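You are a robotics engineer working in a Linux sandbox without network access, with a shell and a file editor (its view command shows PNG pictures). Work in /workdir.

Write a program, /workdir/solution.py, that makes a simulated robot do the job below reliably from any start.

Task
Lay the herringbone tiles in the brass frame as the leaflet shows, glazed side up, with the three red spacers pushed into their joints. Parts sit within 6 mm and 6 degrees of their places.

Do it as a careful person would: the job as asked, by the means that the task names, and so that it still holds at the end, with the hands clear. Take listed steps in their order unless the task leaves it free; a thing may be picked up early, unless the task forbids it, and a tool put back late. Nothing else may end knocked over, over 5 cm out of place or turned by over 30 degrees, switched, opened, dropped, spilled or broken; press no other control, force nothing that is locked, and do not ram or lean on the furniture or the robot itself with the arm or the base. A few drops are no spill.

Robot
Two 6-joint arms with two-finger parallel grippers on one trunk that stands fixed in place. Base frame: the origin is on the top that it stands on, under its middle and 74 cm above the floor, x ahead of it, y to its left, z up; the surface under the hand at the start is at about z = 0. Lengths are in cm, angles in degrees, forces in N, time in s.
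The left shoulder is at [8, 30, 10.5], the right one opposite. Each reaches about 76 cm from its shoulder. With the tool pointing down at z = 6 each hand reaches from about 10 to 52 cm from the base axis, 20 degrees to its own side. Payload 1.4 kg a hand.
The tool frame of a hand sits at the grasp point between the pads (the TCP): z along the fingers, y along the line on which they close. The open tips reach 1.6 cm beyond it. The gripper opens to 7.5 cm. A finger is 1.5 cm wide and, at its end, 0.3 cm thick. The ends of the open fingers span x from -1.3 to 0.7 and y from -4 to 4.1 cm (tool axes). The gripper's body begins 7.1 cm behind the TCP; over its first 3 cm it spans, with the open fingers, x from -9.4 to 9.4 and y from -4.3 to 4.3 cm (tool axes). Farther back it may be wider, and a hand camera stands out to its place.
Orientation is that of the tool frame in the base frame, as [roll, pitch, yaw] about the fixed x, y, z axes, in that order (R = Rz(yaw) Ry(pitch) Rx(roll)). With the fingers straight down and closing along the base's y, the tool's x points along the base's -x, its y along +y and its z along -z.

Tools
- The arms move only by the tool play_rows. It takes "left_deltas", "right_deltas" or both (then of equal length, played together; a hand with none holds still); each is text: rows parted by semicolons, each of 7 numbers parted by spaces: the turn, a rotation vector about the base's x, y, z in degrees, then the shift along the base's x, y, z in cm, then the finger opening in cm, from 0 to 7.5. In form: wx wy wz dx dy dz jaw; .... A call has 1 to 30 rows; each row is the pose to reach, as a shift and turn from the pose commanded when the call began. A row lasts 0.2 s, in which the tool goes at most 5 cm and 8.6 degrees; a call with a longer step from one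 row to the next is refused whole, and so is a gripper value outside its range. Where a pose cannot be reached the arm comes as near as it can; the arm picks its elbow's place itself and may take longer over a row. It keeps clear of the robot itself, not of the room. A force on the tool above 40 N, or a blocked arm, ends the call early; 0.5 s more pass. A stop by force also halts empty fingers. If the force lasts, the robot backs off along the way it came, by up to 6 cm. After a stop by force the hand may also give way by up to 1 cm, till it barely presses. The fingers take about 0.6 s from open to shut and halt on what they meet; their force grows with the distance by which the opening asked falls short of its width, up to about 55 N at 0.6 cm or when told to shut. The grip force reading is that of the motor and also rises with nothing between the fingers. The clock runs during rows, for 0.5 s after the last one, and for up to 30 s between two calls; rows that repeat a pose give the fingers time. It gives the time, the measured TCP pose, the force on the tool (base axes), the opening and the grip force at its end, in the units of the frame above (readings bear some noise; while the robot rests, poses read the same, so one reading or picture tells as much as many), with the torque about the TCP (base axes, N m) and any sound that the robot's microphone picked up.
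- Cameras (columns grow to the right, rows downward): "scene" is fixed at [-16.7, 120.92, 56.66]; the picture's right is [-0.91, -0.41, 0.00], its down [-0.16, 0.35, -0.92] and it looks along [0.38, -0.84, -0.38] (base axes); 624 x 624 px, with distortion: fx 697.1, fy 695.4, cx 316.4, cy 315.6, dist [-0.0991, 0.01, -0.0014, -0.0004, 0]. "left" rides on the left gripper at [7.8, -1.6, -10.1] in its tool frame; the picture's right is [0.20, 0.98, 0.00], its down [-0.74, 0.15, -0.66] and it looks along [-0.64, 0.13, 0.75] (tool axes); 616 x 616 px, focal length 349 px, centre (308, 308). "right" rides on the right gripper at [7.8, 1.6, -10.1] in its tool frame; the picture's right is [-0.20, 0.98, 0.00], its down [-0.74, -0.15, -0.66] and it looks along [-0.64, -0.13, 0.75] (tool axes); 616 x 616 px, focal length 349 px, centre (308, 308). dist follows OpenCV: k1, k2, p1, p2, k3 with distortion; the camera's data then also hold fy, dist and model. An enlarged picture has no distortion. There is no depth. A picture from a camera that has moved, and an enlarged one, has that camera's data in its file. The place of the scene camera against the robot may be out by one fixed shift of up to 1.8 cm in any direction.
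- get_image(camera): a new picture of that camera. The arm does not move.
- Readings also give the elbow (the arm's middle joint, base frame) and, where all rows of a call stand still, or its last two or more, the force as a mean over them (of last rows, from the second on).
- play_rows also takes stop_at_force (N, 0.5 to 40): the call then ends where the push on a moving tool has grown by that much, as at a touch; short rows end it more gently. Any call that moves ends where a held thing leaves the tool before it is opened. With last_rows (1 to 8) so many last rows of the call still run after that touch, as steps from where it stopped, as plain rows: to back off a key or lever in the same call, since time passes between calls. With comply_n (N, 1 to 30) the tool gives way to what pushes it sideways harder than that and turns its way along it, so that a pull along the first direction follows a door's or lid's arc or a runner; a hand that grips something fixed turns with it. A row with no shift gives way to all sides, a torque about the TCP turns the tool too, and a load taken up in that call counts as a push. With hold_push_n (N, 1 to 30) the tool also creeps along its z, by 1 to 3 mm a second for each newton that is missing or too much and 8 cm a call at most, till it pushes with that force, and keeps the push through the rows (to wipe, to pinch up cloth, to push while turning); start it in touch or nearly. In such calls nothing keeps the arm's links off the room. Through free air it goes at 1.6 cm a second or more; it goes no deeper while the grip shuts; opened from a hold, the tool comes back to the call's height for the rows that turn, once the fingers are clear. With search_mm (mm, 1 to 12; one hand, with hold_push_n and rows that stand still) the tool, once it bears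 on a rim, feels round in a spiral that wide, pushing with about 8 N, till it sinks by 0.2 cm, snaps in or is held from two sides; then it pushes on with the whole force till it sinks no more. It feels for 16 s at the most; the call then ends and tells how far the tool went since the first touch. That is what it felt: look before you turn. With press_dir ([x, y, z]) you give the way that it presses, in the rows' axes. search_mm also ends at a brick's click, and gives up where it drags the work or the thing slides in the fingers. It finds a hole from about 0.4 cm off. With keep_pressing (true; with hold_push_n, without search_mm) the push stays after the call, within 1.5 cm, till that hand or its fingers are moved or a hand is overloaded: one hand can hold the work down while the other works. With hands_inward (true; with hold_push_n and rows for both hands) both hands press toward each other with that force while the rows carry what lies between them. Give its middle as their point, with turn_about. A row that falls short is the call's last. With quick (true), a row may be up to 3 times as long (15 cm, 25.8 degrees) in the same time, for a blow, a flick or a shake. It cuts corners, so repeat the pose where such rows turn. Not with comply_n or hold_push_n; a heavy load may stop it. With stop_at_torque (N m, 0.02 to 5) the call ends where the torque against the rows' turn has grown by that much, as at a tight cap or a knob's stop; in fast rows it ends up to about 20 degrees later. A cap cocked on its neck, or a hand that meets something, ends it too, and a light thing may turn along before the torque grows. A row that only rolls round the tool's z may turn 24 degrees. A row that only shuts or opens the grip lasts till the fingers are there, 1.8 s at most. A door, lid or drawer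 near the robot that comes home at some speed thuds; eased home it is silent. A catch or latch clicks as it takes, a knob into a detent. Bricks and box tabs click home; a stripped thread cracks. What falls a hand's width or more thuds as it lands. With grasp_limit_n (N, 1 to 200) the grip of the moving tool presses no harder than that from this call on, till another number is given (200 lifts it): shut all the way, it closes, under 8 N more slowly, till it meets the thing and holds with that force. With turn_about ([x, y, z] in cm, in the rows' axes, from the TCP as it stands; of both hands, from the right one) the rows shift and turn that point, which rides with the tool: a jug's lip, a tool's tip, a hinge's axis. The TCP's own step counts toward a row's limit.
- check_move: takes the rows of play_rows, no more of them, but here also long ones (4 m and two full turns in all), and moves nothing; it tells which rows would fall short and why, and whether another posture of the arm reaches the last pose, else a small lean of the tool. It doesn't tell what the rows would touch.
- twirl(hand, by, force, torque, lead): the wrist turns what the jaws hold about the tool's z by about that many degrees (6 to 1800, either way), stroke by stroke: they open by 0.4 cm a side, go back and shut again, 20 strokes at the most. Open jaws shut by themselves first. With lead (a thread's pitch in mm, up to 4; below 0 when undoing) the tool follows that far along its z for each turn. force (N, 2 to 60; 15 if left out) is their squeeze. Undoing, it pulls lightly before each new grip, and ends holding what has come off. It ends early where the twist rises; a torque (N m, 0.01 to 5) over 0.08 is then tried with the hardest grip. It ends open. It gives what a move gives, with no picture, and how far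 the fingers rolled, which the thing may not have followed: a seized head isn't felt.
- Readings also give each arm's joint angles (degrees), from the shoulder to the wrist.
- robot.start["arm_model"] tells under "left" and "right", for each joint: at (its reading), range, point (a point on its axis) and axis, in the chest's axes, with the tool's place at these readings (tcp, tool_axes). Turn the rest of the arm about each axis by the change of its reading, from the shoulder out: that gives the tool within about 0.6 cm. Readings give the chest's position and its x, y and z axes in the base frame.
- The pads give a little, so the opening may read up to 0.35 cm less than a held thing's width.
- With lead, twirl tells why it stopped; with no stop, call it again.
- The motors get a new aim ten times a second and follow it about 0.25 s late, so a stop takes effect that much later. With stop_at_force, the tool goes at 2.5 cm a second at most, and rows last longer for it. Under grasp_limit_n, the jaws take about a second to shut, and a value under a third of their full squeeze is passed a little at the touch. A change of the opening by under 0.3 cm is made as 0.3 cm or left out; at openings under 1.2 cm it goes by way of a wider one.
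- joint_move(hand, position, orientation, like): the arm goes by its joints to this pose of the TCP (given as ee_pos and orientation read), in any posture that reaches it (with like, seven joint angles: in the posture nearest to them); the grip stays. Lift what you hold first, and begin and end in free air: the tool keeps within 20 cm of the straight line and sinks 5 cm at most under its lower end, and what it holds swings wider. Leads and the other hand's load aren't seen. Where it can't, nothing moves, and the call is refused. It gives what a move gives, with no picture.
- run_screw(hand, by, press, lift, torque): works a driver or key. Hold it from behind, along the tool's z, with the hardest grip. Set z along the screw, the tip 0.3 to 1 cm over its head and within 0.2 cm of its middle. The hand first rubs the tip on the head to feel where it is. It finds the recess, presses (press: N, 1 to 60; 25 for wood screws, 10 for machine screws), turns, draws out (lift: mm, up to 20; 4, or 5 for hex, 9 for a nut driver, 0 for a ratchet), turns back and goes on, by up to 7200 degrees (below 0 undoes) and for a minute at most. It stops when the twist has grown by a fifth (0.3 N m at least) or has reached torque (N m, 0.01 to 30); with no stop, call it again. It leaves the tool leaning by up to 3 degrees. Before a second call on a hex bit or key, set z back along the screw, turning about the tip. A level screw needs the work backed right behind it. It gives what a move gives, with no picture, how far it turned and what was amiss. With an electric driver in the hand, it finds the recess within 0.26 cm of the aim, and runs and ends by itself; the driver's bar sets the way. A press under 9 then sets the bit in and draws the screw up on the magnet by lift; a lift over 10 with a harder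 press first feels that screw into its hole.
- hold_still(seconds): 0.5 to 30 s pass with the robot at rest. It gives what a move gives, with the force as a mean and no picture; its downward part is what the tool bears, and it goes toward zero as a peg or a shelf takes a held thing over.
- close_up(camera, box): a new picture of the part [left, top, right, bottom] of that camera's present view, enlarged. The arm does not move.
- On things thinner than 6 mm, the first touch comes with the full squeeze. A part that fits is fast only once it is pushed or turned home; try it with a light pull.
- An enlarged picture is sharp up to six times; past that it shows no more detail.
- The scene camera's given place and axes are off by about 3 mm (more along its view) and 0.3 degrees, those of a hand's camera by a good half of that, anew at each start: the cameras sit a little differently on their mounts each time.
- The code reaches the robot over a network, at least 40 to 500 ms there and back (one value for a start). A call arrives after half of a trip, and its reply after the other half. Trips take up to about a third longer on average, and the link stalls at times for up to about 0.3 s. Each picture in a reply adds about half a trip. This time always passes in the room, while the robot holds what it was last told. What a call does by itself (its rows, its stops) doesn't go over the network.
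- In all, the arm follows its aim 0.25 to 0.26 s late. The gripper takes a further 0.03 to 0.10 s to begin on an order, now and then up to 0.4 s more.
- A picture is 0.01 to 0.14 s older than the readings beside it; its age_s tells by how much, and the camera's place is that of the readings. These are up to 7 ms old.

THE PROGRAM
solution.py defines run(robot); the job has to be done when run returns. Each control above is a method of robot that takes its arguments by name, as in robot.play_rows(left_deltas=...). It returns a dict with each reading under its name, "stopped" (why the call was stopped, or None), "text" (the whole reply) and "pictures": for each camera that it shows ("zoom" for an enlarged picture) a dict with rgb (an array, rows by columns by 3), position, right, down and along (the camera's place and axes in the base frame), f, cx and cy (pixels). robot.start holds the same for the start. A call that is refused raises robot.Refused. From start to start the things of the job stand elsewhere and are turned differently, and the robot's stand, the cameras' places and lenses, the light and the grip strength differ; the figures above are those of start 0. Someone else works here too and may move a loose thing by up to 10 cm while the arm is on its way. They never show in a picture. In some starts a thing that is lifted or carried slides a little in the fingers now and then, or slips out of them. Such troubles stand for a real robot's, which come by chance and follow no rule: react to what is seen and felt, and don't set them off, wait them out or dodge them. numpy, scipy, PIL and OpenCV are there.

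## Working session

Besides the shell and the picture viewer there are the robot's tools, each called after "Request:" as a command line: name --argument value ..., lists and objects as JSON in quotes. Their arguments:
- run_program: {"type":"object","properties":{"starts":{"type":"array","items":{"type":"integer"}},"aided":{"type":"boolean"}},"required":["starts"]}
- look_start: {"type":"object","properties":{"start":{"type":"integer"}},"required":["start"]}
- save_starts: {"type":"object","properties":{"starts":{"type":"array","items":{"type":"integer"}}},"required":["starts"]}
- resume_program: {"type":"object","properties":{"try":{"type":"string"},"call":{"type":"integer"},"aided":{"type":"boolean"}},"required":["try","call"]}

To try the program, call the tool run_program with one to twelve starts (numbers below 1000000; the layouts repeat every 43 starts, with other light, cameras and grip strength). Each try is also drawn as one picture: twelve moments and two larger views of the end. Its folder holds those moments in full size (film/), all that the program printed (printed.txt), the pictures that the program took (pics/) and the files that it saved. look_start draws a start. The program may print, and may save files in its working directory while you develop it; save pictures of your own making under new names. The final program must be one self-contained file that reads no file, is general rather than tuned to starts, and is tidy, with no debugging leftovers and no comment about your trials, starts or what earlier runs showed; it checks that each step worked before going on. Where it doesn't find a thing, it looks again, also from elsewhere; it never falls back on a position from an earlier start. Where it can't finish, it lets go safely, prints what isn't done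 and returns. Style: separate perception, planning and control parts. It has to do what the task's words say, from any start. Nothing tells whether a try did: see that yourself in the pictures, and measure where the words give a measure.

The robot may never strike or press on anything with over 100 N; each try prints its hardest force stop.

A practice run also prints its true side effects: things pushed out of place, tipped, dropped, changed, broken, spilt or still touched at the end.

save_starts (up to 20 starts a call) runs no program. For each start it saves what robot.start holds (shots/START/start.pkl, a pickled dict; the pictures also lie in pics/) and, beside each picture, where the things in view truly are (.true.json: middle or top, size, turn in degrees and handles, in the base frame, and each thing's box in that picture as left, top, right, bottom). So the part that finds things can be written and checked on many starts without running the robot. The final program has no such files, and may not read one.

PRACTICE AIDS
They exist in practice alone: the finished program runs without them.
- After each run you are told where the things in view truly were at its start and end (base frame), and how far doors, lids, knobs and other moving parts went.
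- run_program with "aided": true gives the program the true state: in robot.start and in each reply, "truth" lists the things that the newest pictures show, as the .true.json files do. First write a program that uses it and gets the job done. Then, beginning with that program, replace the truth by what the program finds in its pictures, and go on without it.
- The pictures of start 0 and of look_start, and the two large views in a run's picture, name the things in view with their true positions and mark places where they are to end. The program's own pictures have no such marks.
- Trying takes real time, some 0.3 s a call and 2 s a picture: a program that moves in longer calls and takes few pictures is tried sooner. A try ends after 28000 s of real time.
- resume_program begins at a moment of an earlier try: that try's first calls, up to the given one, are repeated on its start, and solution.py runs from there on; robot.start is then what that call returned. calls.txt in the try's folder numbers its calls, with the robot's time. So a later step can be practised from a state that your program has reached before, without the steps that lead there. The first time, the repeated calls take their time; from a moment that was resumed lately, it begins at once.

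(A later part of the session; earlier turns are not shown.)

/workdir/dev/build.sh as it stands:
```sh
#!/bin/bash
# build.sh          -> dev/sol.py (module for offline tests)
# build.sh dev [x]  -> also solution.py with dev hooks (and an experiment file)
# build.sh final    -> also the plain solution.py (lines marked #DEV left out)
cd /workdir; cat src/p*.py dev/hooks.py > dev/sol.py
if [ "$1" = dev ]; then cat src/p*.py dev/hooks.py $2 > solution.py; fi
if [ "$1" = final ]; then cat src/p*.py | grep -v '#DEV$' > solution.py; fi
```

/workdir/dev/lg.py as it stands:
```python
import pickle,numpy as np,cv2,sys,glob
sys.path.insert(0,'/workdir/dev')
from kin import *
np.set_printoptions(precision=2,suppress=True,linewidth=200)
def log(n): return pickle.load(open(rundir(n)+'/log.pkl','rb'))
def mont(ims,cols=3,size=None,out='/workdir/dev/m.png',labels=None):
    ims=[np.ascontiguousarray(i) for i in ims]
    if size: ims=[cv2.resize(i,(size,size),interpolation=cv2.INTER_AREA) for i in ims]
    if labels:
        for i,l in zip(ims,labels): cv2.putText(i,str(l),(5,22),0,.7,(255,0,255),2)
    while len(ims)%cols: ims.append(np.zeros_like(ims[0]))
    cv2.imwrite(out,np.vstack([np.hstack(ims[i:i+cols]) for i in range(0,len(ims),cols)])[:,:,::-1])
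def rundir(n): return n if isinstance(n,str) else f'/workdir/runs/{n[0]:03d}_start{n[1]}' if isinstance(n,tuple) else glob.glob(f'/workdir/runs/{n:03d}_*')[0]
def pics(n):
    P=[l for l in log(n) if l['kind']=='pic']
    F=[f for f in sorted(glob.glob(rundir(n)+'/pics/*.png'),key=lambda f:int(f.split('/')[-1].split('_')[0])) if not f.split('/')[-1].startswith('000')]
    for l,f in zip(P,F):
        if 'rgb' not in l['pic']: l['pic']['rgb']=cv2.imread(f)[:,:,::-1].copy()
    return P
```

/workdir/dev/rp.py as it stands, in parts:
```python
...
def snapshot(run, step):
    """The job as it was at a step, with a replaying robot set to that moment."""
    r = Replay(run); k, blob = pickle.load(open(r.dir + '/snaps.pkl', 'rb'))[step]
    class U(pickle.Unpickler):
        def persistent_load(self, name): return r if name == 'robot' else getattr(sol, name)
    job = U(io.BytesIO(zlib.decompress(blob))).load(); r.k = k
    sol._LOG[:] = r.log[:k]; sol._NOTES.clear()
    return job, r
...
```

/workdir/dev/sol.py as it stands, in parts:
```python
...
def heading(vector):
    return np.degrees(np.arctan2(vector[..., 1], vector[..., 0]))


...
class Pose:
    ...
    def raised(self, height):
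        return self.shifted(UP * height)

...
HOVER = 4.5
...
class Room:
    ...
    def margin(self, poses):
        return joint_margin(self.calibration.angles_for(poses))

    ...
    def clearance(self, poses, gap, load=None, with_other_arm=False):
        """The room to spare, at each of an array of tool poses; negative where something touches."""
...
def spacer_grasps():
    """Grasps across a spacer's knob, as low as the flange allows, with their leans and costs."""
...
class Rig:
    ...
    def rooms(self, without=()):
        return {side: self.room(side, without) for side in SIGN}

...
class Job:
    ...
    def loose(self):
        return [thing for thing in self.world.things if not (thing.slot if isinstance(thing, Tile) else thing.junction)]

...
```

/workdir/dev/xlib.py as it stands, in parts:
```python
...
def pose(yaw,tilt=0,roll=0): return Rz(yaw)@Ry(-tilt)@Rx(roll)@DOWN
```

```bash
cd /workdir; cat src/pa_job.py; cat dev/rp.py dev/synth.py
```

```text
# ======================================================================================
# The job
# ======================================================================================

# Azimuth, radius, height, yaw, lean and finger opening of the survey's viewpoints.
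SURVEY = [(0, 29, 16, 0, 0, WIDE_OPEN), (-20, 24, 22, -30, 20, 0.3), (-40, 24, 22, -30, 20, 0.3),
          (-80, 14, 19, 30, 20, 0.3), (-100, 10, 16, -30, 20, 0.3), (-30, 12, 13, 0, 0, 0.3),
          (0, 14, 19, 30, 20, WIDE_OPEN), (20, 24, 22, 0, 20, WIDE_OPEN), (40, 18, 22, 0, 20, WIDE_OPEN),
          (*Rig.PARK, 0.3)]


class Scout:
    """Looking: the first survey, a closer look at a thing, and the search for missing ones."""

    def __init__(self, rig, hands):
        self.rig, self.hands, self.world = rig, hands, rig.world
        self.surveys = 0

    def survey(self):
        """Maps the table from a round of viewpoints; a later round looks from a little aside."""
        def visit(arm, stop):
            with suppress(Setback):
                arm.follow(sweep(arm.side, arm.q, joint_angles(arm.side, polar_pose(arm.side, *stop[:5]))), stop[5])

        aside = np.array([8, 0, 1, 12, 0, 0]) * (0, 1, -1)[self.surveys % 3]
        stops = [SURVEY[0]] + [stop + aside for stop in SURVEY[1:-1]] + [SURVEY[-1]]
        if not self.surveys:
            for stop in (stops[0], stops[-1]):
                visit(self.rig.arms["right"], stop)
        self.surveys += 1
        pictures = []
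        for arm in self.rig.arms.values():
            for stop in stops:
                visit(arm, stop)
                pictures.append(self.rig.picture(arm))
            arm.optics.calibrate(pictures[-len(stops):])
            arm.parked = True
        if not self.world.survey(pictures):
            raise Setback("the brass frame doesn't show")

    def go_to_view(self, points, eyes):
        """Takes an arm to where it sees some points, away from the camera places in eyes."""
        favourite = next((side for side, arm in self.rig.arms.items() if not arm.parked), None)
        for side, pose in itertools.islice(viewpoints(self.rig.rooms(), points, eyes, favourite), 4):
            arm = self.rig.arms[side]
            if self.rig.room(side).route(arm.q, pose, WIDE_OPEN) is not None:
                eyes.append((pose @ arm.optics.mount).p)
                self.rig.travel(arm, pose, WIDE_OPEN)
                return arm
        return None

    def look_at(self, thing):
        """Measures a thing from up to a few viewpoints; it leaves the map if that fails."""
        eyes = []
        while len(eyes) < 3 and thing in self.world.things:
            points = (thing.pose.apply(thing.face(0)) if isinstance(thing, Tile)
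                      else thing.middle + grid(*[[-1.3, 1.3]] * 3))
            arm = self.go_to_view(points, eyes)
            if arm is None:
                break
            if self.hands.inspect(arm, thing):
                return
        if thing in self.world.things:
            self.world.lose(thing, thing.middle)
            self.world.decoys += [thing.middle] * isinstance(thing, Spacer)
        raise Setback(f"the {thing} doesn't show where it was")

    def check(self, arm, thing):
        """Measures a thing, if possible from where an arm is."""
        if not self.hands.inspect(arm, thing):
            self.look_at(thing)

    def search(self, reach=np.inf):
        """Looks at one more part of the table, near the last loss; tells whether one was left."""
        world = self.world
        for box in world.fixtures + ROBOT_BOXES:
            world.unseen &= box.distance(TABLE_CELLS) > 1.5
        start = world.frame.pose.p if world.lost_at is None else world.lost_at
        left = np.flatnonzero(world.unseen & (norm((TABLE_CELLS - start)[:, :2]) < reach))
        if not len(left):
            return False
        cells = TABLE_CELLS[left]
        around = norm(cells[:, None] - cells) < 7
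        chosen = around[np.argmin(norm(cells - start) - 0.7 * around.sum(1))]
        world.unseen[left[chosen]] = False
        if arm := self.go_to_view(cells[chosen], []):
            self.rig.look(arm)
        note("search", cells[chosen].mean(0), arm and arm.side, world.unseen.sum())  #DEV
        return True

    def review(self, things):
        """Measures the parts of the panel anew."""
        eyes, unseen = [], list(things)
        while len(eyes) < 2 and (arm := self.go_to_view(np.array([thing.middle for thing in things]), eyes)):
            seen = self.rig.look(arm)[1]
            unseen = [thing for thing in unseen if thing not in seen
                      or (isinstance(thing, Spacer) and not self.hands.inspect(arm, thing))]
            if not unseen:
                break
        for thing in unseen:
            self.look_at(thing)


class Job:
    """Decides from the map what is to be done next, till the panel is complete."""
    MOST_STEPS, MOST_SETBACKS, MOST_SURVEYS, MOST_SEARCHES, MOST_NUDGES = 300, 45, 3, 3, 5

    def __init__(self, robot):
        self.world = World()
        self.rig = Rig(robot, self.world)
        self.hands = Hands(self.rig)
        self.scout = Scout(self.rig, self.hands)
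        self.panel = Panel(self.world)
        self.nudges = Counter()
        self.searches, self.reviewed, self.trouble = 1, False, None

    def run(self):
        setbacks = 0
        for _ in range(self.MOST_STEPS):
            self.rig.aim = None
            try:
                if not self.step():
                    break
            except Setback as setback:
                note("SETBACK", setback)  #DEV
                self.trouble, self.reviewed, setbacks = setback, False, setbacks + 1
                self.world.failures += [self.rig.aim] if self.rig.aim else []
                self.recover()
                if setbacks > self.MOST_SETBACKS:
                    break
        self.stand_clear()
        print(self.report())

    def step(self):
        """Does the next thing that the panel needs; tells whether there was anything to do."""
        world, panel = self.world, self.panel
        if not world.surveyed:
            if self.scout.surveys >= self.MOST_SURVEYS:
                return False
            self.scout.survey()
            return True
        panel.take_stock()
        places, reviewed, self.reviewed = panel.empty(SLOTS + JUNCTIONS), self.reviewed, False
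        if holding := [arm for arm in self.rig.arms.values() if arm.held]:
            self.put_away(holding[0])
        elif too_few(world.things) and world.lost_at is not None and self.scout.search(reach=15):
            pass
        elif nudge := self.next_nudge(places):
            self.nudge(*nudge)
        elif places:
            return self.fill(places[0])
        elif not reviewed:
            self.scout.review([thing for thing in world.things if thing not in self.loose()])
            self.reviewed = True
        else:
            return False
        return True

    def recover(self):
        """Gets the hands off the table after a setback, and notes what has left their grip."""
        for arm in [arm for arm in self.rig.arms.values() if not arm.parked]:
            with suppress(Setback):
                arm.ease_off()
            with suppress(Setback):
                if arm.held:
                    arm.set_jaw(0.0)
                if arm.held and not self.hands.fits(arm.gap, arm.held, arm.hold):
                    self.hands.abandon(arm)
            with suppress(Setback):
                if arm.tool.p[2] < 7:
                    self.hands.withdraw(arm)

    def stand_clear(self):
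        """Empties the hands and takes them away from the work."""
        for arm in self.rig.arms.values():
            with suppress(Setback):
                if arm.held:
                    self.put_away(arm)
            with suppress(Setback):
                if arm.held:
                    self.hands.lower_and_leave(arm)
        for arm in self.rig.arms.values():
            with suppress(Setback):
                self.rig.park(arm)

    def report(self):
        if not self.world.surveyed:
            return "Not done: the brass frame wasn't found, so nothing is laid."
        self.panel.take_stock()
        gaps = [f"the {place.colour if isinstance(place, Slot) else 'spacer'}{' tile' * isinstance(place, Slot)}"
                f" at row {place.row}, column {place.column}" for place in self.panel.empty(SLOTS + JUNCTIONS)]
        if not gaps:
            return "Done: the ten tiles are laid and the three spacers are in their joints."
        return f"Not done: {'; '.join(gaps)}. Last trouble: {self.trouble}."

    def next_nudge(self, places):
        """A tile that lies crooked, has just missed its place or is in the next part's way; and its place."""
        panel = self.panel
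        wanted = [(tile, tile.slot) for tile in self.world.tiles if tile.slot and panel.crooked(tile)]
        for place in places[:1]:
            wanted += [(tile, place) for tile in self.world.tiles if not tile.slot and panel.near(tile, place, 2.0, 15)]
            wanted += [(tile, tile.slot) for tile in panel.hindrances(place)]
        return next(((tile, slot) for tile, slot in wanted if self.nudges[slot] < self.MOST_NUDGES), None)

    def nudge(self, tile, slot):
        self.nudges[slot] += 1
        goal = self.panel.goal_like(slot, tile.pose)
        target = tile.pose.nudged(tile.pose.step_to(goal) * [1, 1, 0, 0, 0, 1])
        slide = plan_slide(self.rig.rooms([tile]), tile, [target], [0.0])
        note("NUDGE", tile, self.panel.offset(tile, slot), tile.pose.step_to(goal), slide and slide.cost)  #DEV
        if slide:
            self.slide(tile, slide, lambda: self.panel.goal(slot))
            self.world.failures += [self.rig.aim] * (self.nudges[slot] > 1)
        note("nudged", self.panel.offset(tile, slot))  #DEV

    def slide(self, tile, slide, goal):
        arm, before = self.rig.arms[slide.side], tile.pose
        self.rig.travel(arm, (tile.pose @ slide.touch).raised(HOVER), WIDE_OPEN)
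        if not self.hands.inspect(arm, tile):
            self.scout.look_at(tile)
            self.rig.travel(arm, (tile.pose @ slide.touch).raised(HOVER), WIDE_OPEN)
        if norm(tile.pose.p - before.p) < 1.0:
            self.hands.slide(arm, tile, slide.touch, goal)
            self.scout.check(arm, tile)

    def loose(self):
        return [thing for thing in self.world.things if not (thing.slot if isinstance(thing, Tile) else thing.junction)]

    def place_for(self, thing):
        """The first empty place that a thing would suit."""
        places = [slot for slot in SLOTS if thing.like(slot)] if isinstance(thing, Tile) else JUNCTIONS
        return (self.panel.empty(places) or places)[0]

    def fill(self, place):
        """Makes one move towards filling a place, clearing the frame of stray things first."""
        suited = [thing for thing in self.loose() if self.place_for(thing) == place]
        if strays := [thing for thing in self.loose() if self.panel.over_frame(thing)]:
            stray = max(strays, key=lambda thing: thing.middle[2])
            self.advance(stray, stray in suited and len(strays) == 1)
        elif suited:
            self.advance(min(suited, key=self.effort), True)
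        elif not self.scout.search():
            self.trouble = f"not found: {', '.join(too_few(self.world.things))}"
            self.world.unseen[:], self.world.decoys = True, []
            self.searches += 1
        return self.searches <= self.MOST_SEARCHES

    def effort(self, thing):
        """How hard it looks to bring a thing to its place."""
        doubt = 9 / thing.sightings + 10 * len(self.resting_on(thing))
        if isinstance(thing, Spacer) and not thing.measured:
            return doubt + 8 + norm(thing.middle - self.world.frame.pose.p) / 10
        plan = self.plan(thing, True)
        return doubt + (plan.cost if plan else 40)

    def resting_on(self, thing):
        """The loose things that lie on a tile or lean on it."""
        if isinstance(thing, Spacer):
            return []
        gaps = {other: thing.boxes()[0].distance(other.pose.apply(other.hull)).min()
                for other in self.loose() if other is not thing}
        return [other for other, gap in gaps.items()
                if (gap < 0.15 and other.pose.p[2] > thing.pose.p[2] + 0.25 if isinstance(other, Tile)
                    else gap < (0.15 if other.measured else 0.6))]

    def plan(self, thing, final):
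        goals = self.panel.goals(self.place_for(thing))
        return plan_transfer(self.world, self.rig.rooms([thing]), thing, self.rig.angles, goals, final)

    def advance(self, thing, final, helped=()):
        """Makes one move of a thing, or of another one that hinders it."""
        if isinstance(thing, Spacer) and not thing.measured:
            self.scout.look_at(thing)
        elif burdens := [other for other in self.resting_on(thing) if other not in helped]:
            self.advance(burdens[0], False, (*helped, thing))
        elif plan := self.plan(thing, final):
            self.transfer(thing, plan, final)
        elif isinstance(thing, Tile) and (slide := plan_fetch(self.rig.rooms([thing]), thing)):
            note("FETCH", thing, thing.pose.p, slide.target.p, slide.cost)  #DEV
            self.slide(thing, slide, lambda: slide.target)
        elif others := [other for other in self.loose() if other is not thing and other not in helped
                        and norm(other.middle - thing.middle) < 14]:
            self.advance(min(others, key=lambda other: norm(other.middle - thing.middle)), False, (*helped, thing))
        else:
            self.nudges.clear()
            self.scout.look_at(thing)
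            raise Setback(f"there is no way to take the {thing}")

    def transfer(self, thing, plan, final):
        """Takes a thing up, after a last look from above it, and carries out the plan for it."""
        for _ in range(4):
            arm, burdens = self.rig.arms[plan.hold.side], self.resting_on(thing)
            self.rig.travel(arm, (thing.pose @ plan.hold.grasp).raised(HOVER), WIDE_OPEN)
            self.scout.check(arm, thing)
            if len(self.resting_on(thing)) > len(burdens) or not (plan := self.plan(thing, final)):
                return
            note("plan", thing, thing.pose.p, round(thing.pose.tilt), plan.hold.side, plan.hold[2:], plan.final, plan.target.p, round(plan.cost, 1))  #DEV
            shift, turn = arm.error((thing.pose @ plan.hold.grasp).raised(HOVER))
            if plan.hold.side == arm.side and norm(shift) < 2.5 and norm(turn) < 16:
                break
        else:
            raise Setback(f"the {thing} couldn't be approached")
        place = self.place_for(thing)
        self.hands.pick(arm, thing, plan.hold)
        if plan.final:
            fit = self.hands.lay if isinstance(thing, Tile) else self.hands.insert
            fit(arm, plan.target, lambda: self.panel.goal_like(place, plan.target))
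            del self.nudges[place]
        else:
            self.hands.set_aside(arm, plan.target)
        self.scout.check(arm, thing)
        note("PLACED" if plan.final else "STAGED", thing, self.panel.offset(thing, place) if plan.final else (thing.pose.p, thing.pose.tilt))  #DEV

    def put_away(self, arm):
        """Sets down a thing that is still in the hand after a setback."""
        thing = arm.held
        self.hands.look_holding(arm)
        holds = [arm.hold._replace(grasp=thing.pose.inverse) if arm.hold.opening == ROUGH_OPENING
                 else present_hold(arm.side, thing, arm.hold.opening)]
        plan = staged_transfer(self.world, self.rig.rooms(), thing, holds, self.panel.goals(self.place_for(thing)))
        if plan:
            self.hands.set_aside(arm, plan.target)
        else:
            self.hands.lower_and_leave(arm)
        self.scout.check(arm, thing)
        note("PUT AWAY", thing, thing.pose.p, thing.pose.tilt)  #DEV


def run(robot):
    Job(robot).run()
"""Offline replay of a logged run: the program gets the logged replies in order."""
import pickle, glob, cv2, sys
import sol
from sol import *
from lg import rundir, mont
class End(BaseException): pass
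class Replay:
    class Refused(Exception): pass
    def __init__(self, run, stop=None):
        self.dir = d = rundir(run); self.start, self.log = pickle.load(open(d + '/log.pkl', 'rb'))
        self.files = [f for f in sorted(glob.glob(d + '/pics/*.png'), key=lambda f: int(f.split('/')[-1].split('_')[0])) if not f.split('/')[-1].startswith('000')]
        self.k, self.n, self.stop = 0, 0, stop
        self.index = {}; n = 0
        for k, l in enumerate(self.log):
            for cam in l[2].get('pictures', {}) if l[0] in ('get_image', 'close_up') else []:
                self.index[k] = n; n += 1
    def rgb(self, k):
        return cv2.imread(self.files[self.index[k]])[:, :, ::-1].copy()
    def __getattr__(self, name):
        def call(**kw):
            if self.k >= len(self.log) or self.k == self.stop: raise End('end')
            n, okw, r = self.log[self.k]
            if n != name: raise End('mismatch at %d: %s vs %s' % (self.k, n, name))
            r = dict(r)
            if self.k in self.index:
                r['pictures'] = {c: dict(p, rgb=self.rgb(self.k)) for c, p in r['pictures'].items()}
            self.k += 1; sol._LOG.append((n, okw, None))
            if 'refused' in r: raise Replay.Refused(r['refused'])
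            return r
        return call
def replay(run, stop=None, verbose=False):
    sol._LOG.clear(); sol._NOTES.clear(); sol.VERBOSE = verbose
    r = Replay(run, stop); job = Job(r)
    try: job.run()
    except End as e: print('replay:', e, 'at call', r.k)
    except Setback as e: print('setback', e, 'at call', r.k)
    return job, r
def picture_at(job, r, k):
    """The picture of logged call k with the readings before it."""
    side = r.log[k][1]['camera']; data = dict(next(iter(r.log[k][2]['pictures'].values())), rgb=r.rgb(k))
    last = next(l[2] for l in r.log[k::-1] if 'left_ee_pos' in l[2])
    ang = {s: joint_angles(s, Pose(last[s + '_ee_pos'], Rotation.from_euler('xyz', last[s + '_orientation'], degrees=True).as_matrix())) for s in SIGN}
    return Picture(data, job.rig.arms[side].optics, ang, last[side + '_finger_gap'])

import io, zlib
def snapshot(run, step):
    """The job as it was at a step, with a replaying robot set to that moment."""
    r = Replay(run); k, blob = pickle.load(open(r.dir + '/snaps.pkl', 'rb'))[step]
    class U(pickle.Unpickler):
        def persistent_load(self, name): return r if name == 'robot' else getattr(sol, name)
    job = U(io.BytesIO(zlib.decompress(blob))).load(); r.k = k
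    sol._LOG[:] = r.log[:k]; sol._NOTES.clear()
    return job, r
def resume(run, step, stop=None, verbose=True):
    job, r = snapshot(run, step); r.stop = stop; sol.VERBOSE = verbose
    try: job.step()
    except End as e: print('replay:', e, 'at call', r.k)
    except Setback as e: print('setback', e, 'at call', r.k)
    return job, r
from ds import *
import time
def world(st):
    T=things(st); w=World(); g={t['name']:t for t in T}
    c=g.get('thinset carton'); l=g.get('leaflet')
    if c: fx,fy=c['centre'][0]-32,c['centre'][1]-46
    elif l: fx,fy=35,round((l['centre'][1]+7)/5)*5
    else: fx,fy=35,25
    fy={1:25,2:25}.get(st,fy)
    w.frame=Frame(flat_pose(fx,fy,0,0)); w.belief.add(w.frame,spread(.1,.1))
    def put(p,B): w.fixtures+=[Box(p@b.pose,b.half) for b in B]
    put(flat_pose(fx+13.8,fy+25.6,0,0),RACK_BOXES)
    if l: put(flat_pose(*l['centre'][:2],0,l['yaw']+90)@Pose([-9.65,0,0]),LEAFLET_BOXES)
    if c: put(flat_pose(*c['centre'][:2],0,8)@Pose([-5.5,0,0]),CARTON_BOXES)
    for t in T:
        if t['name'].endswith(' tile'):
            b=Tile(t['name'].split()[1],t['name'].startswith('long'),flat_pose(*t['centre'][:2],1.1,t['yaw'])); w.belief.add(b,spread(.1,.1))
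        if 'spacer' in t['name']:
            R=about_z(t['yaw'])@about_y(-t['tilt'] if t['tilt']>3 else 0.)
            s=Spacer(Pose(np.array(t['centre'])-R[:,2]*.6,R)); s.measured=s.turn_known=True
            low=s.pose.apply(np.vstack(Spacer.BODY))[:,2].min()
            if t['centre'][2]<1.3: s.pose=s.pose.raised(-low)
            w.spacers.append(s)
    corners=np.vstack([b.corners for b in w.obstacles(w.spacers)]+[np.zeros((1,3))]); w.table=cv2.convexHull(corners[:,:2].astype(np.float32))
    return w
PARKQ={s:joint_angles(s,polar_pose(s,*Rig.PARK)) for s in SIGN}
def rooms(w,th): return {s:Room(s,w,PARKQ,[th]) for s in SIGN}
def slot_goals(w,slot):
    g=w.frame.pose@cell_pose(slot.row,slot.column,LAID_TOP,slot.yaw)
    return [g@Pose(R=about_z(float(y))) for y in range(0,360,180 if slot.long else 90)]
if __name__=='__main__':
  import sys
  for st in range(*map(int,sys.argv[1:3])):
    w=world(st); out=[]; t0=time.time(); sp=w.spacers; w.spacers=[]
    for slot in SLOTS:
        C=[t for t in w.tiles if not t.slot and (t.colour,t.long)==(slot.colour,slot.long)]
        if not C: continue
        G=slot_goals(w,slot); th=min(C,key=lambda t:norm(t.pose.p-G[0].p)); s=''
        for k in range(4):
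            R=rooms(w,th); tr=plan_transfer(w,R,th,PARKQ,G)
            if tr is None:
                sl=plan_fetch(R,th)
                if sl: s+='F'; th.pose=sl.target; continue
                s+='NONE(%s %s y%.0f)'%(th,th.pose.p[:2].round(),th.pose.yaw); th.pose=G[0]; break
            s+='%s%d'%(tr.hold.side[0],tr.hold.lean); th.pose=flat_pose(*tr.target.p[:2],LAID_TOP if tr.final else 1.1,tr.target.yaw)
            if tr.final: break
        th.slot=slot; out.append(s)
    w.spacers=sp
    for th,j in zip(sp,JUNCTIONS):
        G=[w.frame.pose@cell_pose(j.row,j.column,LAID_TOP,j.yaw)]; s='S%d:'%th.pose.tilt
        if th.pose.p[2]>1.5: th.pose=G[0]; continue
        for k in range(5):
            R=rooms(w,th); tr=plan_transfer(w,R,th,PARKQ,G)
            if tr is None: s+='NONE(%s)'%th.pose.p.round(); break
            s+='%s%d%s'%(tr.hold.side[0],tr.hold.lean,'R'*(tr.hold.opening==ROUGH_OPENING))
            if tr.final: break
            th.pose=toppled(th,tr.target); s+='>%d,'%th.pose.tilt
        th.pose=G[0]; out.append(s)
    print(st,' '.join(out),'%.0fs'%(time.time()-t0),flush=True)
```

```bash
cd /workdir/dev; cat hooks.py; cat score.py; ls ../runs | tail -12; grep -n "SETBACK" ../runs/017_start1/notes.txt | head -8; grep -n "SETBACK" ../runs/017_start7/notes.txt | head -10
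```

```text
# ---- development hooks ----
import io as _io, zlib as _zlib, pickle as _pickle, traceback as _traceback, time as _time
np.set_printoptions(precision=2, suppress=True, linewidth=220)
_LOG, _NOTES = [], []
def note(*a):
    line = "[%d p%d] " % (len(_LOG), sum(l[0] in ("get_image", "close_up") for l in _LOG)) + " ".join(
        " ".join(str(np.round(v, 2)) for v in x) if isinstance(x, tuple) else str(x) for x in a)
    _NOTES.append(line)
    if globals().get("VERBOSE"): print(line)
def _strip(r):
    r = {k: v for k, v in r.items() if k != "text"}
    if "pictures" in r: r["pictures"] = {c: {k: v for k, v in p.items() if k != "rgb"} for c, p in r["pictures"].items()}
    return r
class _Logged:
    def __init__(self, robot):
        self.robot, self.start, self.Refused = robot, robot.start, robot.Refused
    def __getattr__(self, name):
        def call(**kw):
            try: r = getattr(self.robot, name)(**kw)
            except self.Refused as e:
                _LOG.append((name, kw, {"refused": str(e)})); note("REFUSED", e); raise
            _LOG.append((name, kw, _strip(r)))
            return r
        return call
class _Pickler(_pickle.Pickler):
    def persistent_id(self, obj):
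        if isinstance(obj, type) and globals().get(obj.__name__) is obj and obj.__module__ == Job.__module__: return obj.__name__
        if isinstance(obj, _Logged): return "robot"
_SNAPS, _step = [], Job.step
def _snap_step(self):
    if isinstance(self.rig.robot, _Logged):
        f = _io.BytesIO(); _Pickler(f).dump(self); _SNAPS.append((len(_LOG), _zlib.compress(f.getvalue(), 1)))
    note("STEP", len(_SNAPS) - 1)
    return _step(self)
Job.step = _snap_step
_run = run
def run(robot):
    t = _time.process_time()
    try: globals().get("experiment", _run)(_Logged(robot))
    except Exception: note("CRASH", _traceback.format_exc()[-1500:]); print(_NOTES[-1][-400:])
    finally:
        if "truth" in robot.start: _Logged(robot).get_image(camera="scene")
        _pickle.dump((_strip(robot.start), _LOG), open("log.pkl", "wb")); _pickle.dump(_SNAPS, open("snaps.pkl", "wb")); open("notes.txt", "w").write("\n".join(_NOTES) + "\n")
        print("calls", len(_LOG), "pictures", sum(l[0] in ("get_image", "close_up") for l in _LOG), "cpu", round(_time.process_time() - t), "setbacks", sum("SETBACK" in n for n in _NOTES), "nudges", sum("NUDGE" in n for n in _NOTES))
"""score.py run [starts]: true outcome of aided runs, and a compact summary"""
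from lg import *
import sol, re
from sol import SLOTS, JUNCTIONS, cell_pose, LAID_TOP, wrap
run=int(sys.argv[1]); dirs=sorted(glob.glob('/workdir/runs/%03d_start*'%run),key=lambda d:int(d.split('start')[-1]))
if sys.argv[2:]: dirs=[d for d in dirs if d.split('start')[-1] in sys.argv[2:]]
for d in dirs:
    try: st,L=log(d)
    except Exception as e: print(d,'no log'); continue
    N=open(d+'/notes.txt').read().split('\n'); t=[l[2]['time_s'] for l in L if 'time_s' in l[2]][-1]
    head='%s t=%.0f calls %d pics %d nudges %d staged %d fetch %d search %d pecks %d'%(d.split('/')[-1],t,len(L),sum(l[0] in('get_image','close_up') for l in L),sum('NUDGE' in n for n in N),sum('STAGED' in n for n in N),sum('FETCH' in n for n in N),sum('] search' in n for n in N),sum('insert: down -0.3' in n for n in N))
    last={}
    for r in [st]+[l[2] for l in L]:
        for x in r.get('truth',[]): last[x['name']]=x
    if last:
        tiles=[x for x in last.values() if x['name'].endswith(' tile') or re.search(r' tile \d+$',x['name']) or ('tile' in x['name'] and ('teal' in x['name'] or 'white' in x['name']))]
        T={}
        for r in [l[2] for l in L if 'truth' in l[2]][-12:][::-1]:
            for x in r['truth']:
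                if ('teal' in x['name'] or 'white' in x['name'] or ('spacer' in x['name'] and 'rack' not in x['name'])) and not any(np.linalg.norm(np.array(x['centre'])-y['centre'])<1.5 and y['name']==x['name'] for y in T.values()): T[len(T)]=x
        c=last.get('thinset carton'); P=np.array([x['centre'] for x in T.values() if 'spacer' not in x['name'] and abs(x['centre'][2]-1.85)<.1])
        first=next((x for r in [st]+[l[2] for l in L] for x in r.get('truth',[]) if x['name']=='thinset carton'),None)
        f=np.array([first['centre'][0]-32,first['centre'][1]-46,0]) if first else None
        if f is not None:
            W=[]
            for p in SLOTS+JUNCTIONS:
                g=cell_pose(p.row,p.column,0,p.yaw).p+f; tile=p in SLOTS
                C=[x for x in T.values() if (p.colour in x['name'] and x['name'].startswith('long')==p.long if tile else 'spacer' in x['name'])]
                x=min(C,key=lambda x:np.linalg.norm((np.array(x['centre'])-g)[:2]),default=None)
                if x is None: W.append((99,99,99,99)); continue
                W.append((np.linalg.norm((np.array(x['centre'])-g)[:2]),abs(wrap(x['yaw']-p.yaw,(180 if p.long else 90) if tile else 90)),x['tilt'],x['centre'][2]))
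            W=np.array(W); ok=(W[:,0]<.6)&(W[:,1]<6)&(W[:,2]<6)
            head+='\n    %s tiles %d (max %.2f cm %.1f deg) spacers %d (max %.2f cm %.1f deg tilt %.0f z %s)'%('OK  ' if ok.all() else 'FAIL',ok[:10].sum(),W[:10,0].max(),W[:10,1].max(),ok[10:].sum(),W[10:,0].max(),W[10:,1].max(),W[10:,2].max(),W[10:,3])
    print(head)
    S=[n.replace('SETBACK ','')[:150] for n in N if 'SETBACK' in n or 'CRASH' in n]
    for n in S[:10]: print('     ',n)
    if len(S)>10: print('      ... %d in all'%len(S))
015_start4
015_start8
016_start0
016_start3
016_start4
016_start8
017_start0
017_start1
017_start2
017_start5
017_start6
017_start7
48:[159 p49] SETBACK the spacer doesn't show where it was
75:[218 p61] SETBACK the left arm stopped (stopped in row 4 (left hand): the held thing left the tool; the commanded pose is now the measured one)
248:[619 p166] SETBACK there is no way to take the spacer
250:[622 p168] SETBACK there is no way to take the spacer
252:[625 p170] SETBACK there is no way to take the spacer
254:[628 p172] SETBACK there is no way to take the spacer
256:[631 p174] SETBACK there is no way to take the spacer
258:[634 p176] SETBACK there is no way to take the spacer
42:[140 p43] SETBACK there is no way to take the spacer
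44:[143 p45] SETBACK there is no way to take the spacer
46:[146 p47] SETBACK there is no way to take the spacer
48:[149 p49] SETBACK there is no way to take the spacer
50:[153 p51] SETBACK there is no way to take the spacer
54:[159 p54] SETBACK there is no way to take the spacer
62:[181 p61] SETBACK there is no way to take the square teal tile
64:[183 p62] SETBACK there is no way to take the square teal tile
66:[185 p63] SETBACK there is no way to take the square teal tile
68:[187 p64] SETBACK there is no way to take the square teal tile
```

```bash
cd /workdir; cat src/p5_world.py
```

```text
# ======================================================================================
# Perception: the map of the table
# ======================================================================================

View = namedtuple("View", "picture tool camera")
ARROW_CORNERS = np.vstack([grid([10.6], [-2.9, 2.9], [BOARD_TOP]), grid([13.0], [-1.0, 1.0], [BOARD_TOP])])
TABLE_CELLS = grid(np.arange(-9, 67, 3.0), np.arange(-75, 76, 3.0), [1.0])
TABLE_CELLS = TABLE_CELLS[norm(np.abs(TABLE_CELLS[:, :2]) - shoulder("left")[:2]) < 64]


class World:
    """Everything that the pictures have shown so far."""
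    SAME_TILE = 22.0

    def __init__(self):
        self.belief = Belief()
        self.frame = None
        self.fixtures, self.spacers, self.decoys = [], [], []
        self.table = None
        self.surveyed = False
        self.unseen = np.ones(len(TABLE_CELLS), bool)
        self.lost_at = None
        self.failures = []

    @property
    def tiles(self):
        return [body for body in self.belief.bodies if isinstance(body, Tile)]

    @property
    def things(self):
        return self.tiles + self.spacers

    def obstacles(self, without=()):
        things = [thing for thing in self.belief.bodies + self.spacers if thing not in without]
        return self.fixtures + [box for thing in things for box in thing.boxes()]

    @property
    def floor(self):
        """The low fixed things on which a part may lie."""
        boxes = self.fixtures + (self.frame.boxes() if self.frame else [])
        return [box for box in boxes if box.corners[:, 2].max() < 4]

    @property
    def board(self):
        return self.frame.boxes()[-1:] if self.frame else []

    def ground(self, point):
        """The height of whatever a spacer would stand on at a place."""
        return heights(self.floor + [box for tile in self.tiles for box in tile.boxes()], point)

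    def take_off(self, thing):
        if thing in self.spacers:
            self.spacers.remove(thing)
        elif thing in self.tiles:
            self.belief.remove(thing)

    def lose(self, thing, point):
        """Notes that a thing is no longer where it was, but likely near a point."""
        self.take_off(thing)
        self.lost_at = point
        self.unseen |= norm(TABLE_CELLS[:, :2] - point[:2]) < 15

    def put_on(self, thing):
        """Enters a thing that has been let go at its pose."""
        if isinstance(thing, Spacer):
            self.spacers.append(thing)
            return
        thing.pose = flat_pose(*thing.pose.p[:2], TILE_THICK + heights(self.board, thing.pose.p), thing.pose.yaw)
        thing.settled = False
        for neighbour in self.tiles:
            self.belief.loosen(neighbour, spread(0.05, 0.5) * (norm(neighbour.pose.p - thing.pose.p) < 11))
        self.belief.add(thing, spread(0.5, 5.0))

    def disturb(self, thing):
        """Notes that a thing has been touched."""
        if thing in self.spacers:
            thing.measured = False
        elif thing in self.tiles:
            self.take_off(thing)
            self.put_on(thing)

    def survey(self, pictures):
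        """Builds the map from pictures of the whole table; tells whether the frame is in it."""
        self.belief, self.frame, self.fixtures, self.spacers = Belief(), None, [], []
        for picture in pictures:
            self.digest(picture)
        if not self.find_large_things([self.predict(picture) for picture in pictures]):
            return False
        self.belief = Belief(self.belief.calibration)
        self.belief.add(self.frame, spread(2.0, 3.0))
        for picture in pictures + pictures:
            self.digest(picture)
        self.find_large_things([self.predict(picture) for picture in pictures])
        corners = np.vstack([box.corners for box in self.obstacles(self.spacers)] + [np.zeros((1, 3))])
        self.table = cv2.convexHull(corners[:, :2].astype(np.float32))
        for tile in self.tiles:
            self.belief.loosen(tile, spread(0.1, 1.0))
        self.surveyed = True
        return True

    def find_large_things(self, views):
        if self.frame is None:
            pose, score = find_large_thing(views, FRAME_LOOK, [])
            if score < 0.35:
                return False
            turns = [pose @ Pose(R=about_z(yaw)) for yaw in (0.0, 90.0, -90.0, 180.0)]
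            self.frame = Frame(max(turns, key=lambda turned: sum(red_at(view, turned.apply(ARROW)) for view in views)))
        known = self.frame.boxes(margin=0.3) + [box for tile in self.tiles if tile.sightings > 1 for box in tile.boxes()]
        self.fixtures = []
        for look, boxes, least in ((LEAFLET_LOOK, LEAFLET_BOXES, 0.4), (CARTON_LOOK, CARTON_BOXES, 0.4),
                                   (RACK_LOOK, RACK_BOXES, 0.18)):
            pose, score = find_large_thing(views, look, known + self.fixtures,
                                           self.frame.pose.p if look is RACK_LOOK else None)
            if score > least:
                self.fixtures += [Box(pose @ box.pose, box.half) for box in boxes]
        return True

    def predict(self, picture):
        return view_of(picture, self.belief.calibration[picture.side].true_pose(picture.q))

    def digest(self, picture, held=None):
        """Brings the map up to date with a picture; gives its view and the things seen in it."""
        guess = self.predict(picture)
        carried = held.boxes(guess.tool @ held.pose, 0.15) if held else []
        blockers = self.fixtures + carried
        bodies = self.belief.bodies
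        near = [body for body, doubt in zip(bodies, self.belief.doubts(picture.side, picture.q, bodies))
                if (doubt < 1.3 or body is self.frame) and in_sight(guess, body)]
        steps, fitted, pinned, result = self.fit(guess, [body for body in near if body.settled], {}, blockers)
        view = view_of(picture, guess.tool.nudged(steps.get(None, np.zeros(6))))
        fresh = [tile for tile in near if not tile.settled and self.bring_to_rest(view, tile, fitted, blockers)]
        astray = [tile for tile in near if tile not in fitted + fresh + [self.frame] and not stays(view, tile, blockers)]
        wanted = too_few([tile for tile in self.tiles if tile not in astray] + [held])
        new = self.discover(view, fitted + fresh, steps, blockers, wanted)
        if fresh + new:
            steps, fitted, pinned, result = self.fit(guess, fitted + fresh + new, steps, blockers)
        view = view_of(picture, guess.tool.nudged(steps.get(None, np.zeros(6))))
        before = self.frame.pose if self.frame else None
        if result:
            self.belief.absorb(*result)
        for tile in new:
            if tile not in fitted:
                self.belief.remove(tile)
        twins = self.merge_twins(fitted, [tile for tile in new if tile in fitted])
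        fitted, seen = ([twins.get(body, body) for body in group] for group in (fitted, pinned))
        for body in seen:
            body.sightings, body.misses, body.settled = body.sightings + 1, 0, True
        self.forget_missing(view, [body for body in near if body not in fitted], fitted, blockers)
        if self.frame:
            self.note_coverage(view, blockers)
            self.drift(self.frame.pose @ before.inverse)
            seen += self.note_spacers(view, held.boxes(view.tool @ held.pose, 0.4) if held else [])
        return view, seen

    def note_coverage(self, view, blockers):
        around = TABLE_CELLS[:, None] + grid([-3.5, 0, 3.5], [-3.5, 0, 3.5], [0])
        pixels, depth = view.camera.project(around)
        shown = (sample(view.picture.clear.astype(np.uint8), pixels, 0) * (depth > 2)).all(1)
        for box in blockers:
            shown &= ~box.hides(view.camera.pose.p, TABLE_CELLS + UP)
        self.unseen &= ~(shown & plain_view(view.camera, TABLE_CELLS))

    def drift(self, move):
        """Keeps the things outside the filter in their places relative to the frame."""
        for thing in self.fixtures + self.spacers:
            thing.pose = move @ thing.pose

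    def fit(self, view, bodies, steps, blockers):
        """Fits bodies to a picture.

        Gives their steps, those that it agrees with, those that it pins down and the filter's update.
        """
        picture = view.picture
        while bodies:
            link, covariance = self.belief.relate(picture.side, picture.q, bodies)
            start = np.concatenate([steps.get(part, np.zeros(6)) for part in [None] + bodies])
            fit = fit_edges(picture, view.tool, bodies, covariance, start, REACHES, picture.clear, blockers)
            found = dict(zip([None] + bodies, fit.step.reshape(-1, 6)))
            camera = picture.camera(view.tool.nudged(found[None]))
            verdicts = {body: body.judge(support, picture, camera, body.pose.nudged(found[body]), blockers)
                        for body, support in zip(bodies, fit.support)}
            if all(verdict.agrees for verdict in verdicts.values()):
                pinned = [body for body in bodies if verdicts[body].pinned]
                return found, bodies, pinned, (link, covariance, fit.step, fit.covariance)
            bodies = [body for body in bodies if verdicts[body].agrees]
        return {}, [], [], None

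    def bring_to_rest(self, view, tile, seen, blockers):
        """Sets a new or touched tile to the way that it lies in a view; tells whether there is one."""
        twins = [old for old in self.tiles if old not in seen and old.like(tile)
                 and norm((old.pose.p - tile.pose.p)[:2]) < 2]
        supports = [box for other in self.tiles if other not in twins for box in other.boxes()]
        pose = find_rest(view, tile, self.board, supports + self.floor[:-1], blockers,
                         not any(old.slot for old in twins if old is not tile))
        if pose is not None:
            tile.pose = pose
            self.belief.loosen(tile, spread(0.2, 1.0, 0.3, 3.0) * (pose.tilt > 1))
        return pose is not None

    def discover(self, view, seen, steps, blockers, wanted):
        """Adds the tiles that seem to lie where the picture has colour that nothing explains.

        In the frame, where neighbours can look like one tile, only the wanted kinds are sought.
        """
        picture, camera, colours = view.picture, view.camera, view.picture.colours
        explained = [box for body in seen if body is not self.frame
                     for box in body.boxes(body.pose.nudged(steps.get(body, np.zeros(6))), 0.1)]
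        unknown = covered(view, explained + blockers) | ~picture.clear | grow(colours["red"], 2)
        board = covered(view, self.frame.boxes(margin=0.2) if self.frame else [])
        masks = {"teal": colours["teal"], "white": np.where(board, colours["bright"], colours["white"])}

        def face_level(pixel):
            return TILE_THICK + heights(self.board, camera.on_level(pixel, LAID_TOP))

        new = []
        for colour, mask in masks.items():
            for tile in find_tiles(camera, colour, mask, unknown, face_level):
                raised = tile.pose.p[2] > TILE_THICK + 0.1
                if not on_table(tile.pose.p) or (raised and not (self.surveyed and str(tile) in wanted)):
                    continue
                if not plain_view(camera, tile.pose.p) and any(
                        old.sightings > 1 and not old.like(tile) and overlap(old, tile) for old in self.tiles):
                    continue
                if raised or wood_around(picture, camera, tile, unknown | board) > (0.3 if self.frame else 0.75):
                    self.belief.add(tile, spread(8.0, 30.0))
                    if not self.surveyed or (self.bring_to_rest(view, tile, seen + new, blockers) and not any(
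                            old.slot and not old.like(tile) and overlap(tile, old) for old in self.tiles)):
                        new.append(tile)
                    else:
                        self.belief.remove(tile)
        return new

    def merge_twins(self, seen, new):
        """Joins newly found tiles with the known ones that they are; gives the known one for each."""
        twins = {}
        while True:
            pairs = [(self.belief.surprise(old, tile), old, tile) for tile in new if tile not in twins
                     for old in self.tiles if old.like(tile) and old not in [*seen, *twins.values()]]
            surprise, old, tile = min(pairs, key=lambda pair: pair[0], default=(np.inf, None, None))
            if surprise > self.SAME_TILE:
                return twins
            self.belief.merge(old, tile)
            twins[tile] = old

    def forget_missing(self, view, unseen, seen, blockers):
        """Drops tiles from the map whose place the pictures show to be bare, or taken by another."""
        others = blockers + [box for body in seen for box in body.boxes()]
        for tile in [body for body in unseen if body is not self.frame and plain_view(view.camera, body.pose.p)]:
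            shown, share = colour_share(view.picture, view.camera, tile, tile.pose, tile.colour, others)
            if shown > 0.5 and share < 0.4:
                bare = colour_share(view.picture, view.camera, tile, tile.pose, "wood", others)[1] > 0.5
                tile.misses += 3 if bare else 1
            if tile.misses >= 3:
                self.lose(tile, tile.pose.p)
        for tile in [tile for tile in self.tiles if tile not in seen]:
            if any(overlap(tile, other) for other in seen if other is not self.frame):
                self.belief.remove(tile)

    def arrow(self, view):
        mask = np.zeros(view.picture.raw.shape[:2], np.uint8)
        fill_hull(mask, view.camera, self.frame.pose.apply(ARROW_CORNERS))
        return grow(mask, 2)

    def note_spacers(self, view, carried):
        """Follows the red blobs that have a spacer's size; gives the spacers that show."""
        picture, camera = view.picture, view.camera
        unknown = ~picture.clear | covered(view, carried) | self.arrow(view)
        seen = []
        for blob in blobs(picture.colours["red"] & ~unknown, 14):
            centre = blob.mean(0)
            middle = camera.on_level(centre, 1.5 + self.ground(camera.on_level(centre, 2.6)))
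            distance, depth = norm(middle - camera.pose.p), camera.project(middle)[1]
            area = len(blob) * depth ** 3 / distance / camera.f ** 2
            if not (1.5 < area < 11 and on_table(middle) and camera.elevation(middle) > 13):
                continue
            if any(box.hides(camera.pose.p, middle) for box in self.fixtures) or any(
                    norm(decoy - middle) < 2.5 for decoy in self.decoys):
                continue
            misses = {spacer: norm(np.cross(spacer.middle - camera.pose.p, camera.rays(centre)))
                      for spacer in self.spacers if spacer not in seen and norm(spacer.middle - middle) < 5}
            spacer = min(misses, key=misses.get, default=None)
            if spacer is None or misses[spacer] > 1.9:
                spacer = Spacer(Pose(middle - Spacer.MIDDLE))
                self.spacers.append(spacer)
            spacer.sighted(middle, min(area, 5.0) ** 2 / distance ** 4)
            seen.append(spacer)
        for spacer in [spacer for spacer in self.spacers if spacer not in seen]:
            if self.shows_empty(view, spacer.middle, unknown):
                self.lose(spacer, spacer.middle)
        return seen

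    def shows_empty(self, view, middle, unknown):
        """Whether a place is in plain view with nothing red about it."""
        points = middle + grid(*[[-0.9, 0, 0.9]] * 3)
        pixels, depth = view.camera.project(points)
        return (depth.min() > 2 and depth.max() < 50 and view.camera.elevation(middle) > 20
                and sample((~unknown).astype(np.uint8), pixels, 0).all()
                and not any(box.hides(view.camera.pose.p, middle + UP * 0.5) for box in self.fixtures)
                and sample(view.picture.colours["red"].astype(np.uint8), pixels, 0).mean() < 0.1)

    def measure_spacer(self, spacer, view):
        """Finds a resting spacer's full pose in an enlarged view; tells whether it is one."""
        sight = SpacerSight(view.picture, view.camera, spacer.middle, ~view.picture.clear | self.arrow(view))
        if not sight.shown:
            return False
        cost, pose = sight.refine(spacer.pose, 10) if spacer.turn_known else (np.inf, None)
        if cost > Spacer.GOOD_FIT:
            cost, pose = sight.search()
        if cost > Spacer.FAIR_FIT or not -0.8 < pose.apply(spacer.hull)[:, 2].min() < 3.2:
            return False
        spacer.pose, spacer.measured, spacer.turn_known = pose, True, len(sight.mark) > 10
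        return True


def view_of(picture, tool):
    return View(picture, tool, picture.camera(tool))


def covered(view, boxes):
    """The part of a view that some boxes take up."""
    mask = np.zeros(view.picture.raw.shape[:2], np.uint8)
    for box in boxes:
        fill_hull(mask, view.camera, box.corners)
    return mask > 0


def red_at(view, point):
    pixels, depth = view.camera.project(point + grid([-0.6, 0, 0.6], [-0.6, 0, 0.6], [0]))
    return (sample(view.picture.colours["red"].astype(np.uint8), pixels, 0) * (depth > 2)).mean()


def on_table(point):
    """Whether a place lies in the work area that the two arms share out."""
    return -12 < point[0] < 75 and abs(point[1]) < 82


def plain_view(camera, point):
    """Whether a place is seen near and steeply enough that glare doesn't change its colour."""
    return (camera.elevation(point) > 27) & (norm(point - camera.pose.p) < 50)


def stays(view, tile, blockers):
    """Whether a tile whose edges don't show may be taken to lie where it lay."""
    shown, share = colour_share(view.picture, view.camera, tile, tile.pose, tile.colour, blockers)
    return tile.settled and (shown < 0.3 or (bool(tile.slot) and share > 0.85))


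def too_few(things):
    """The kinds of parts of which there are too few among some things."""
    parts = [str(Tile(slot.colour, slot.long, None)) for slot in SLOTS] + ["spacer"] * len(JUNCTIONS)
    return sorted(Counter(parts) - Counter(map(str, things)))


def overlap(tile, other):
    return (other.boxes()[0].distance(tile.pose.apply(tile.face() - UP * TILE_THICK / 2)) < -0.3).any()


def in_sight(view, body):
    pixels, depth = view.camera.project(body.pose.apply(body.edges().points[::4]))
    inside = (depth > 2) & (pixels > 0).all(1) & (pixels < len(view.picture.raw)).all(1)
    return inside.sum() > 3 and view.camera.elevation(body.pose.p) > 14 and norm(body.pose.p - view.camera.pose.p) < 75


def wood_around(picture, camera, tile, unknown):
    """The share of bare table among what shows around a tile."""
    border = tile.edges()
    pixels = camera.project(tile.pose.apply(border.points + 1.6 * border.outward - UP * TILE_THICK))[0]
    shown = sample((~unknown).astype(np.uint8), pixels, 0) > 0
    return sample(picture.colours["wood"].astype(np.uint8), pixels[shown], 0).mean() if shown.any() else 0.0


def measure_held_tile(picture, tile):
    """Finds how a tile sits between the fingers; its pose is in the tool's axes."""
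    covariance = np.diag(np.r_[[1e-3] * 6, 0.6, 0.08, 0.3, 1.5, 6.0, 1.5] ** 2)
    starts = np.vstack([[[0, 0, 0], [0.4, -0.15, -9], [-0.4, 0.15, 9]], grid([0, -1, 1], [0, 0.5], [-10, 10, -22, 22, 0])])
    best_share, best_step = 0.65, None
    for k, ((x, z, pitch), reaches) in enumerate(itertools.product(starts, ((0.19, 0.19, 0.1), (0.6, 0.3, 0.16, 0.1)))):
        fit = fit_edges(picture, Pose(), [tile], covariance, np.r_[np.zeros(6), x, 0, z, 0, pitch, 0], reaches, True)
        moved = norm(fit.step[6:9]) > 0.2 or abs(fit.step[10]) > 3
        share = fit.support[0].share * (fit.support[0].sides.min() >= 4) - 0.055 * moved
        if share > best_share:
            best_share, best_step = share, fit.step[6:]
        if best_share > (0.88 if k < 5 else 0.74):
            break
    if best_step is not None:
        tile.pose = tile.pose.nudged(best_step)
    return best_step is not None


def measure_held_spacer(picture, spacer):
    """Finds how a spacer sits between the fingers, from an enlarged picture."""
    sight = SpacerSight(picture, picture.camera(Pose()), spacer.middle, picture.fingers)
    if not sight.shown:
        return False
    cost, pose = sight.refine(spacer.pose, 10, sure=(0.25, 10.0)) if spacer.turn_known else (np.inf, None)
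    if cost > Spacer.GOOD_FIT:
        cost, pose = min((cost, pose), sight.search(), key=lambda rated: rated[0])
    if cost > Spacer.FAIR_FIT:
        return False
    spacer.pose, spacer.measured, spacer.turn_known = pose, True, len(sight.mark) > 10
    return True
```

```bash
cd /workdir/dev; ./build.sh >/dev/null; sed -n 244,250p ../runs/017_start1/notes.txt; sed -n 36,64p ../runs/017_start7/notes.txt | cut -c1-200
cat > t25.py <<'E'
from rp import *
import sys
run,st,step=map(int,sys.argv[1:4])
job,r=snapshot((run,st),step)
w=job.world
for b in w.fixtures: print('box',b.pose.p.round(1),b.half,round(b.pose.yaw),round(b.pose.tilt))
for th in job.loose():
    print(th,th.pose.p,th.pose.tilt,th.pose.yaw,th.pose.R[:,2])
    if isinstance(th,Spacer) and th.measured:
        for side,room in job.rig.rooms([th]).items():
            g,lean,c=spacer_grasps(); tools=th.pose@g
            m=room.margin(tools); mh=room.margin(tools.raised(HOVER)); ok=(np.minimum(m,mh)>2.5)&(tools.R[:,2,2]<-.55)
            print(side,'reachable',ok.sum(), 'at grasp only',((m>2.5)&(tools.R[:,2,2]<-.55)).sum())
            if ok.any():
                sp=np.min([room.clearance(tools[ok].raised(h),2.6) for h in (0,1.2,HOVER)],0)
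                for k in np.argsort(-sp)[:6]: t=tools[ok][k]; print('   ',sp[k].round(2),lean[ok][k],'tilt',180-t.tilt, heading(t.R[:,2]), m[ok][k])
E
OMP_NUM_THREADS=1 python t25.py 17 1 $(grep -B1 "no way" ../runs/017_start1/notes.txt | grep STEP | head -2 | tail -1 | awk '{print $4}')
```

```text
[608 p160] held True [0.08 0.04 2.11] [  0.04  -1.04 -17.91] residual [ 0.02  0.03  0.06  0.05 -0.05  0.09]
[613 p162] PLACED spacer [-0.14 -0.1   0.04  0.1  -0.6   0.23]
[613 p162] STEP 21
[616 p164] STEP 22
[619 p166] SETBACK there is no way to take the spacer
[619 p166] STEP 23
[622 p168] SETBACK there is no way to take the spacer
[125 p37] lay: align 2.65 [-0.03 -0.05 -0.26] [ 0.23 -0.16 -0.16] [-0.03  0.18 -0.18]
[129 p38] held True [ 0.04 -0.05  0.95] [  1.23   0.74 -89.28] residual [-0.03  0.02  0.05  0.17  0.04  0.02]
[129 p38] lay: align 2.65 [ 0.   -0.06  0.13] [-0.27 -0.27  0.22] [-0.01  0.07  0.16]
[134 p39] PLACED square white tile [-0.04 -0.06  0.01 -0.06 -0.14  0.53]
[134 p39] STEP 4
[137 p41] STEP 5
[140 p43] SETBACK there is no way to take the spacer
[140 p43] STEP 6
[143 p45] SETBACK there is no way to take the spacer
[143 p45] STEP 7
[146 p47] SETBACK there is no way to take the spacer
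[146 p47] STEP 8
[149 p49] SETBACK there is no way to take the spacer
[149 p49] STEP 9
[153 p51] SETBACK there is no way to take the spacer
[153 p51] STEP 10
[156 p52] search [64.2 -9.6  1. ] right 354
[156 p52] STEP 11
[159 p54] SETBACK there is no way to take the spacer
[159 p54] STEP 12
[162 p56] plan spacer [65.76 -0.61  1.99] 2 right 56 3.4 2.12 False [ 26.   -44.     0.95] 8.2
[165 p56] pick: down [0.03 0.03 0.01] [0.05 0.07 0.09] [-1.8 -0.3 -1. ]
[166 p56] pick: shut [-0.18 -0.23 -0.07] [-0.28  0.17 -0.25] 1.47
[172 p58] held True [ 1.16 -0.05  2.02] [ 70.73  16.24 138.39] residual [ 0.12  0.09  0.02  0.5  -0.3   0.17]
[179 p60] STAGED spacer [ 25.51 -43.4    0.7 ] 30.43
[179 p60] STEP 13
[181 p61] SETBACK there is no way to take the square teal tile
[181 p61] STEP 14
[183 p62] SETBACK there is no way to take the square teal tile
box [57.9 23.5 12.9] [ 0.6 21.3 15.5] 4 30
box [63.8 23.9  6.9] [ 5.5 21.3  7. ] 4 0
box [65.3 73.4  6.8] [5.8 8.8 7.2] 10 0
box [47.9 51.7  0.8] [2.3  7.55 0.95] 0 0
spacer [56.86 49.26  0.37] 31.39047436902883 73.90563252574351 [-0.12 -0.51  0.85]
left reachable 85 at grasp only 96
    -0.35 68 tilt 45.27606715670183 -50.64661276823563 16.976445660150773
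    -0.85 56 tilt 39.65364085665868 -30.14438683009877 34.40006061569531
    -0.89 56 tilt 44.73902191169455 -20.381203620472252 45.3548051995387
    -0.94 -60 tilt 38.24152061906807 -44.90749364572882 17.67935280208914
    -0.98 -45 tilt 36.647716916360224 -8.89256228207781 17.613013207229443
    -1.04 56 tilt 49.9357953846345 -11.588248747793834 55.98553462544945
right reachable 0 at grasp only 0
```

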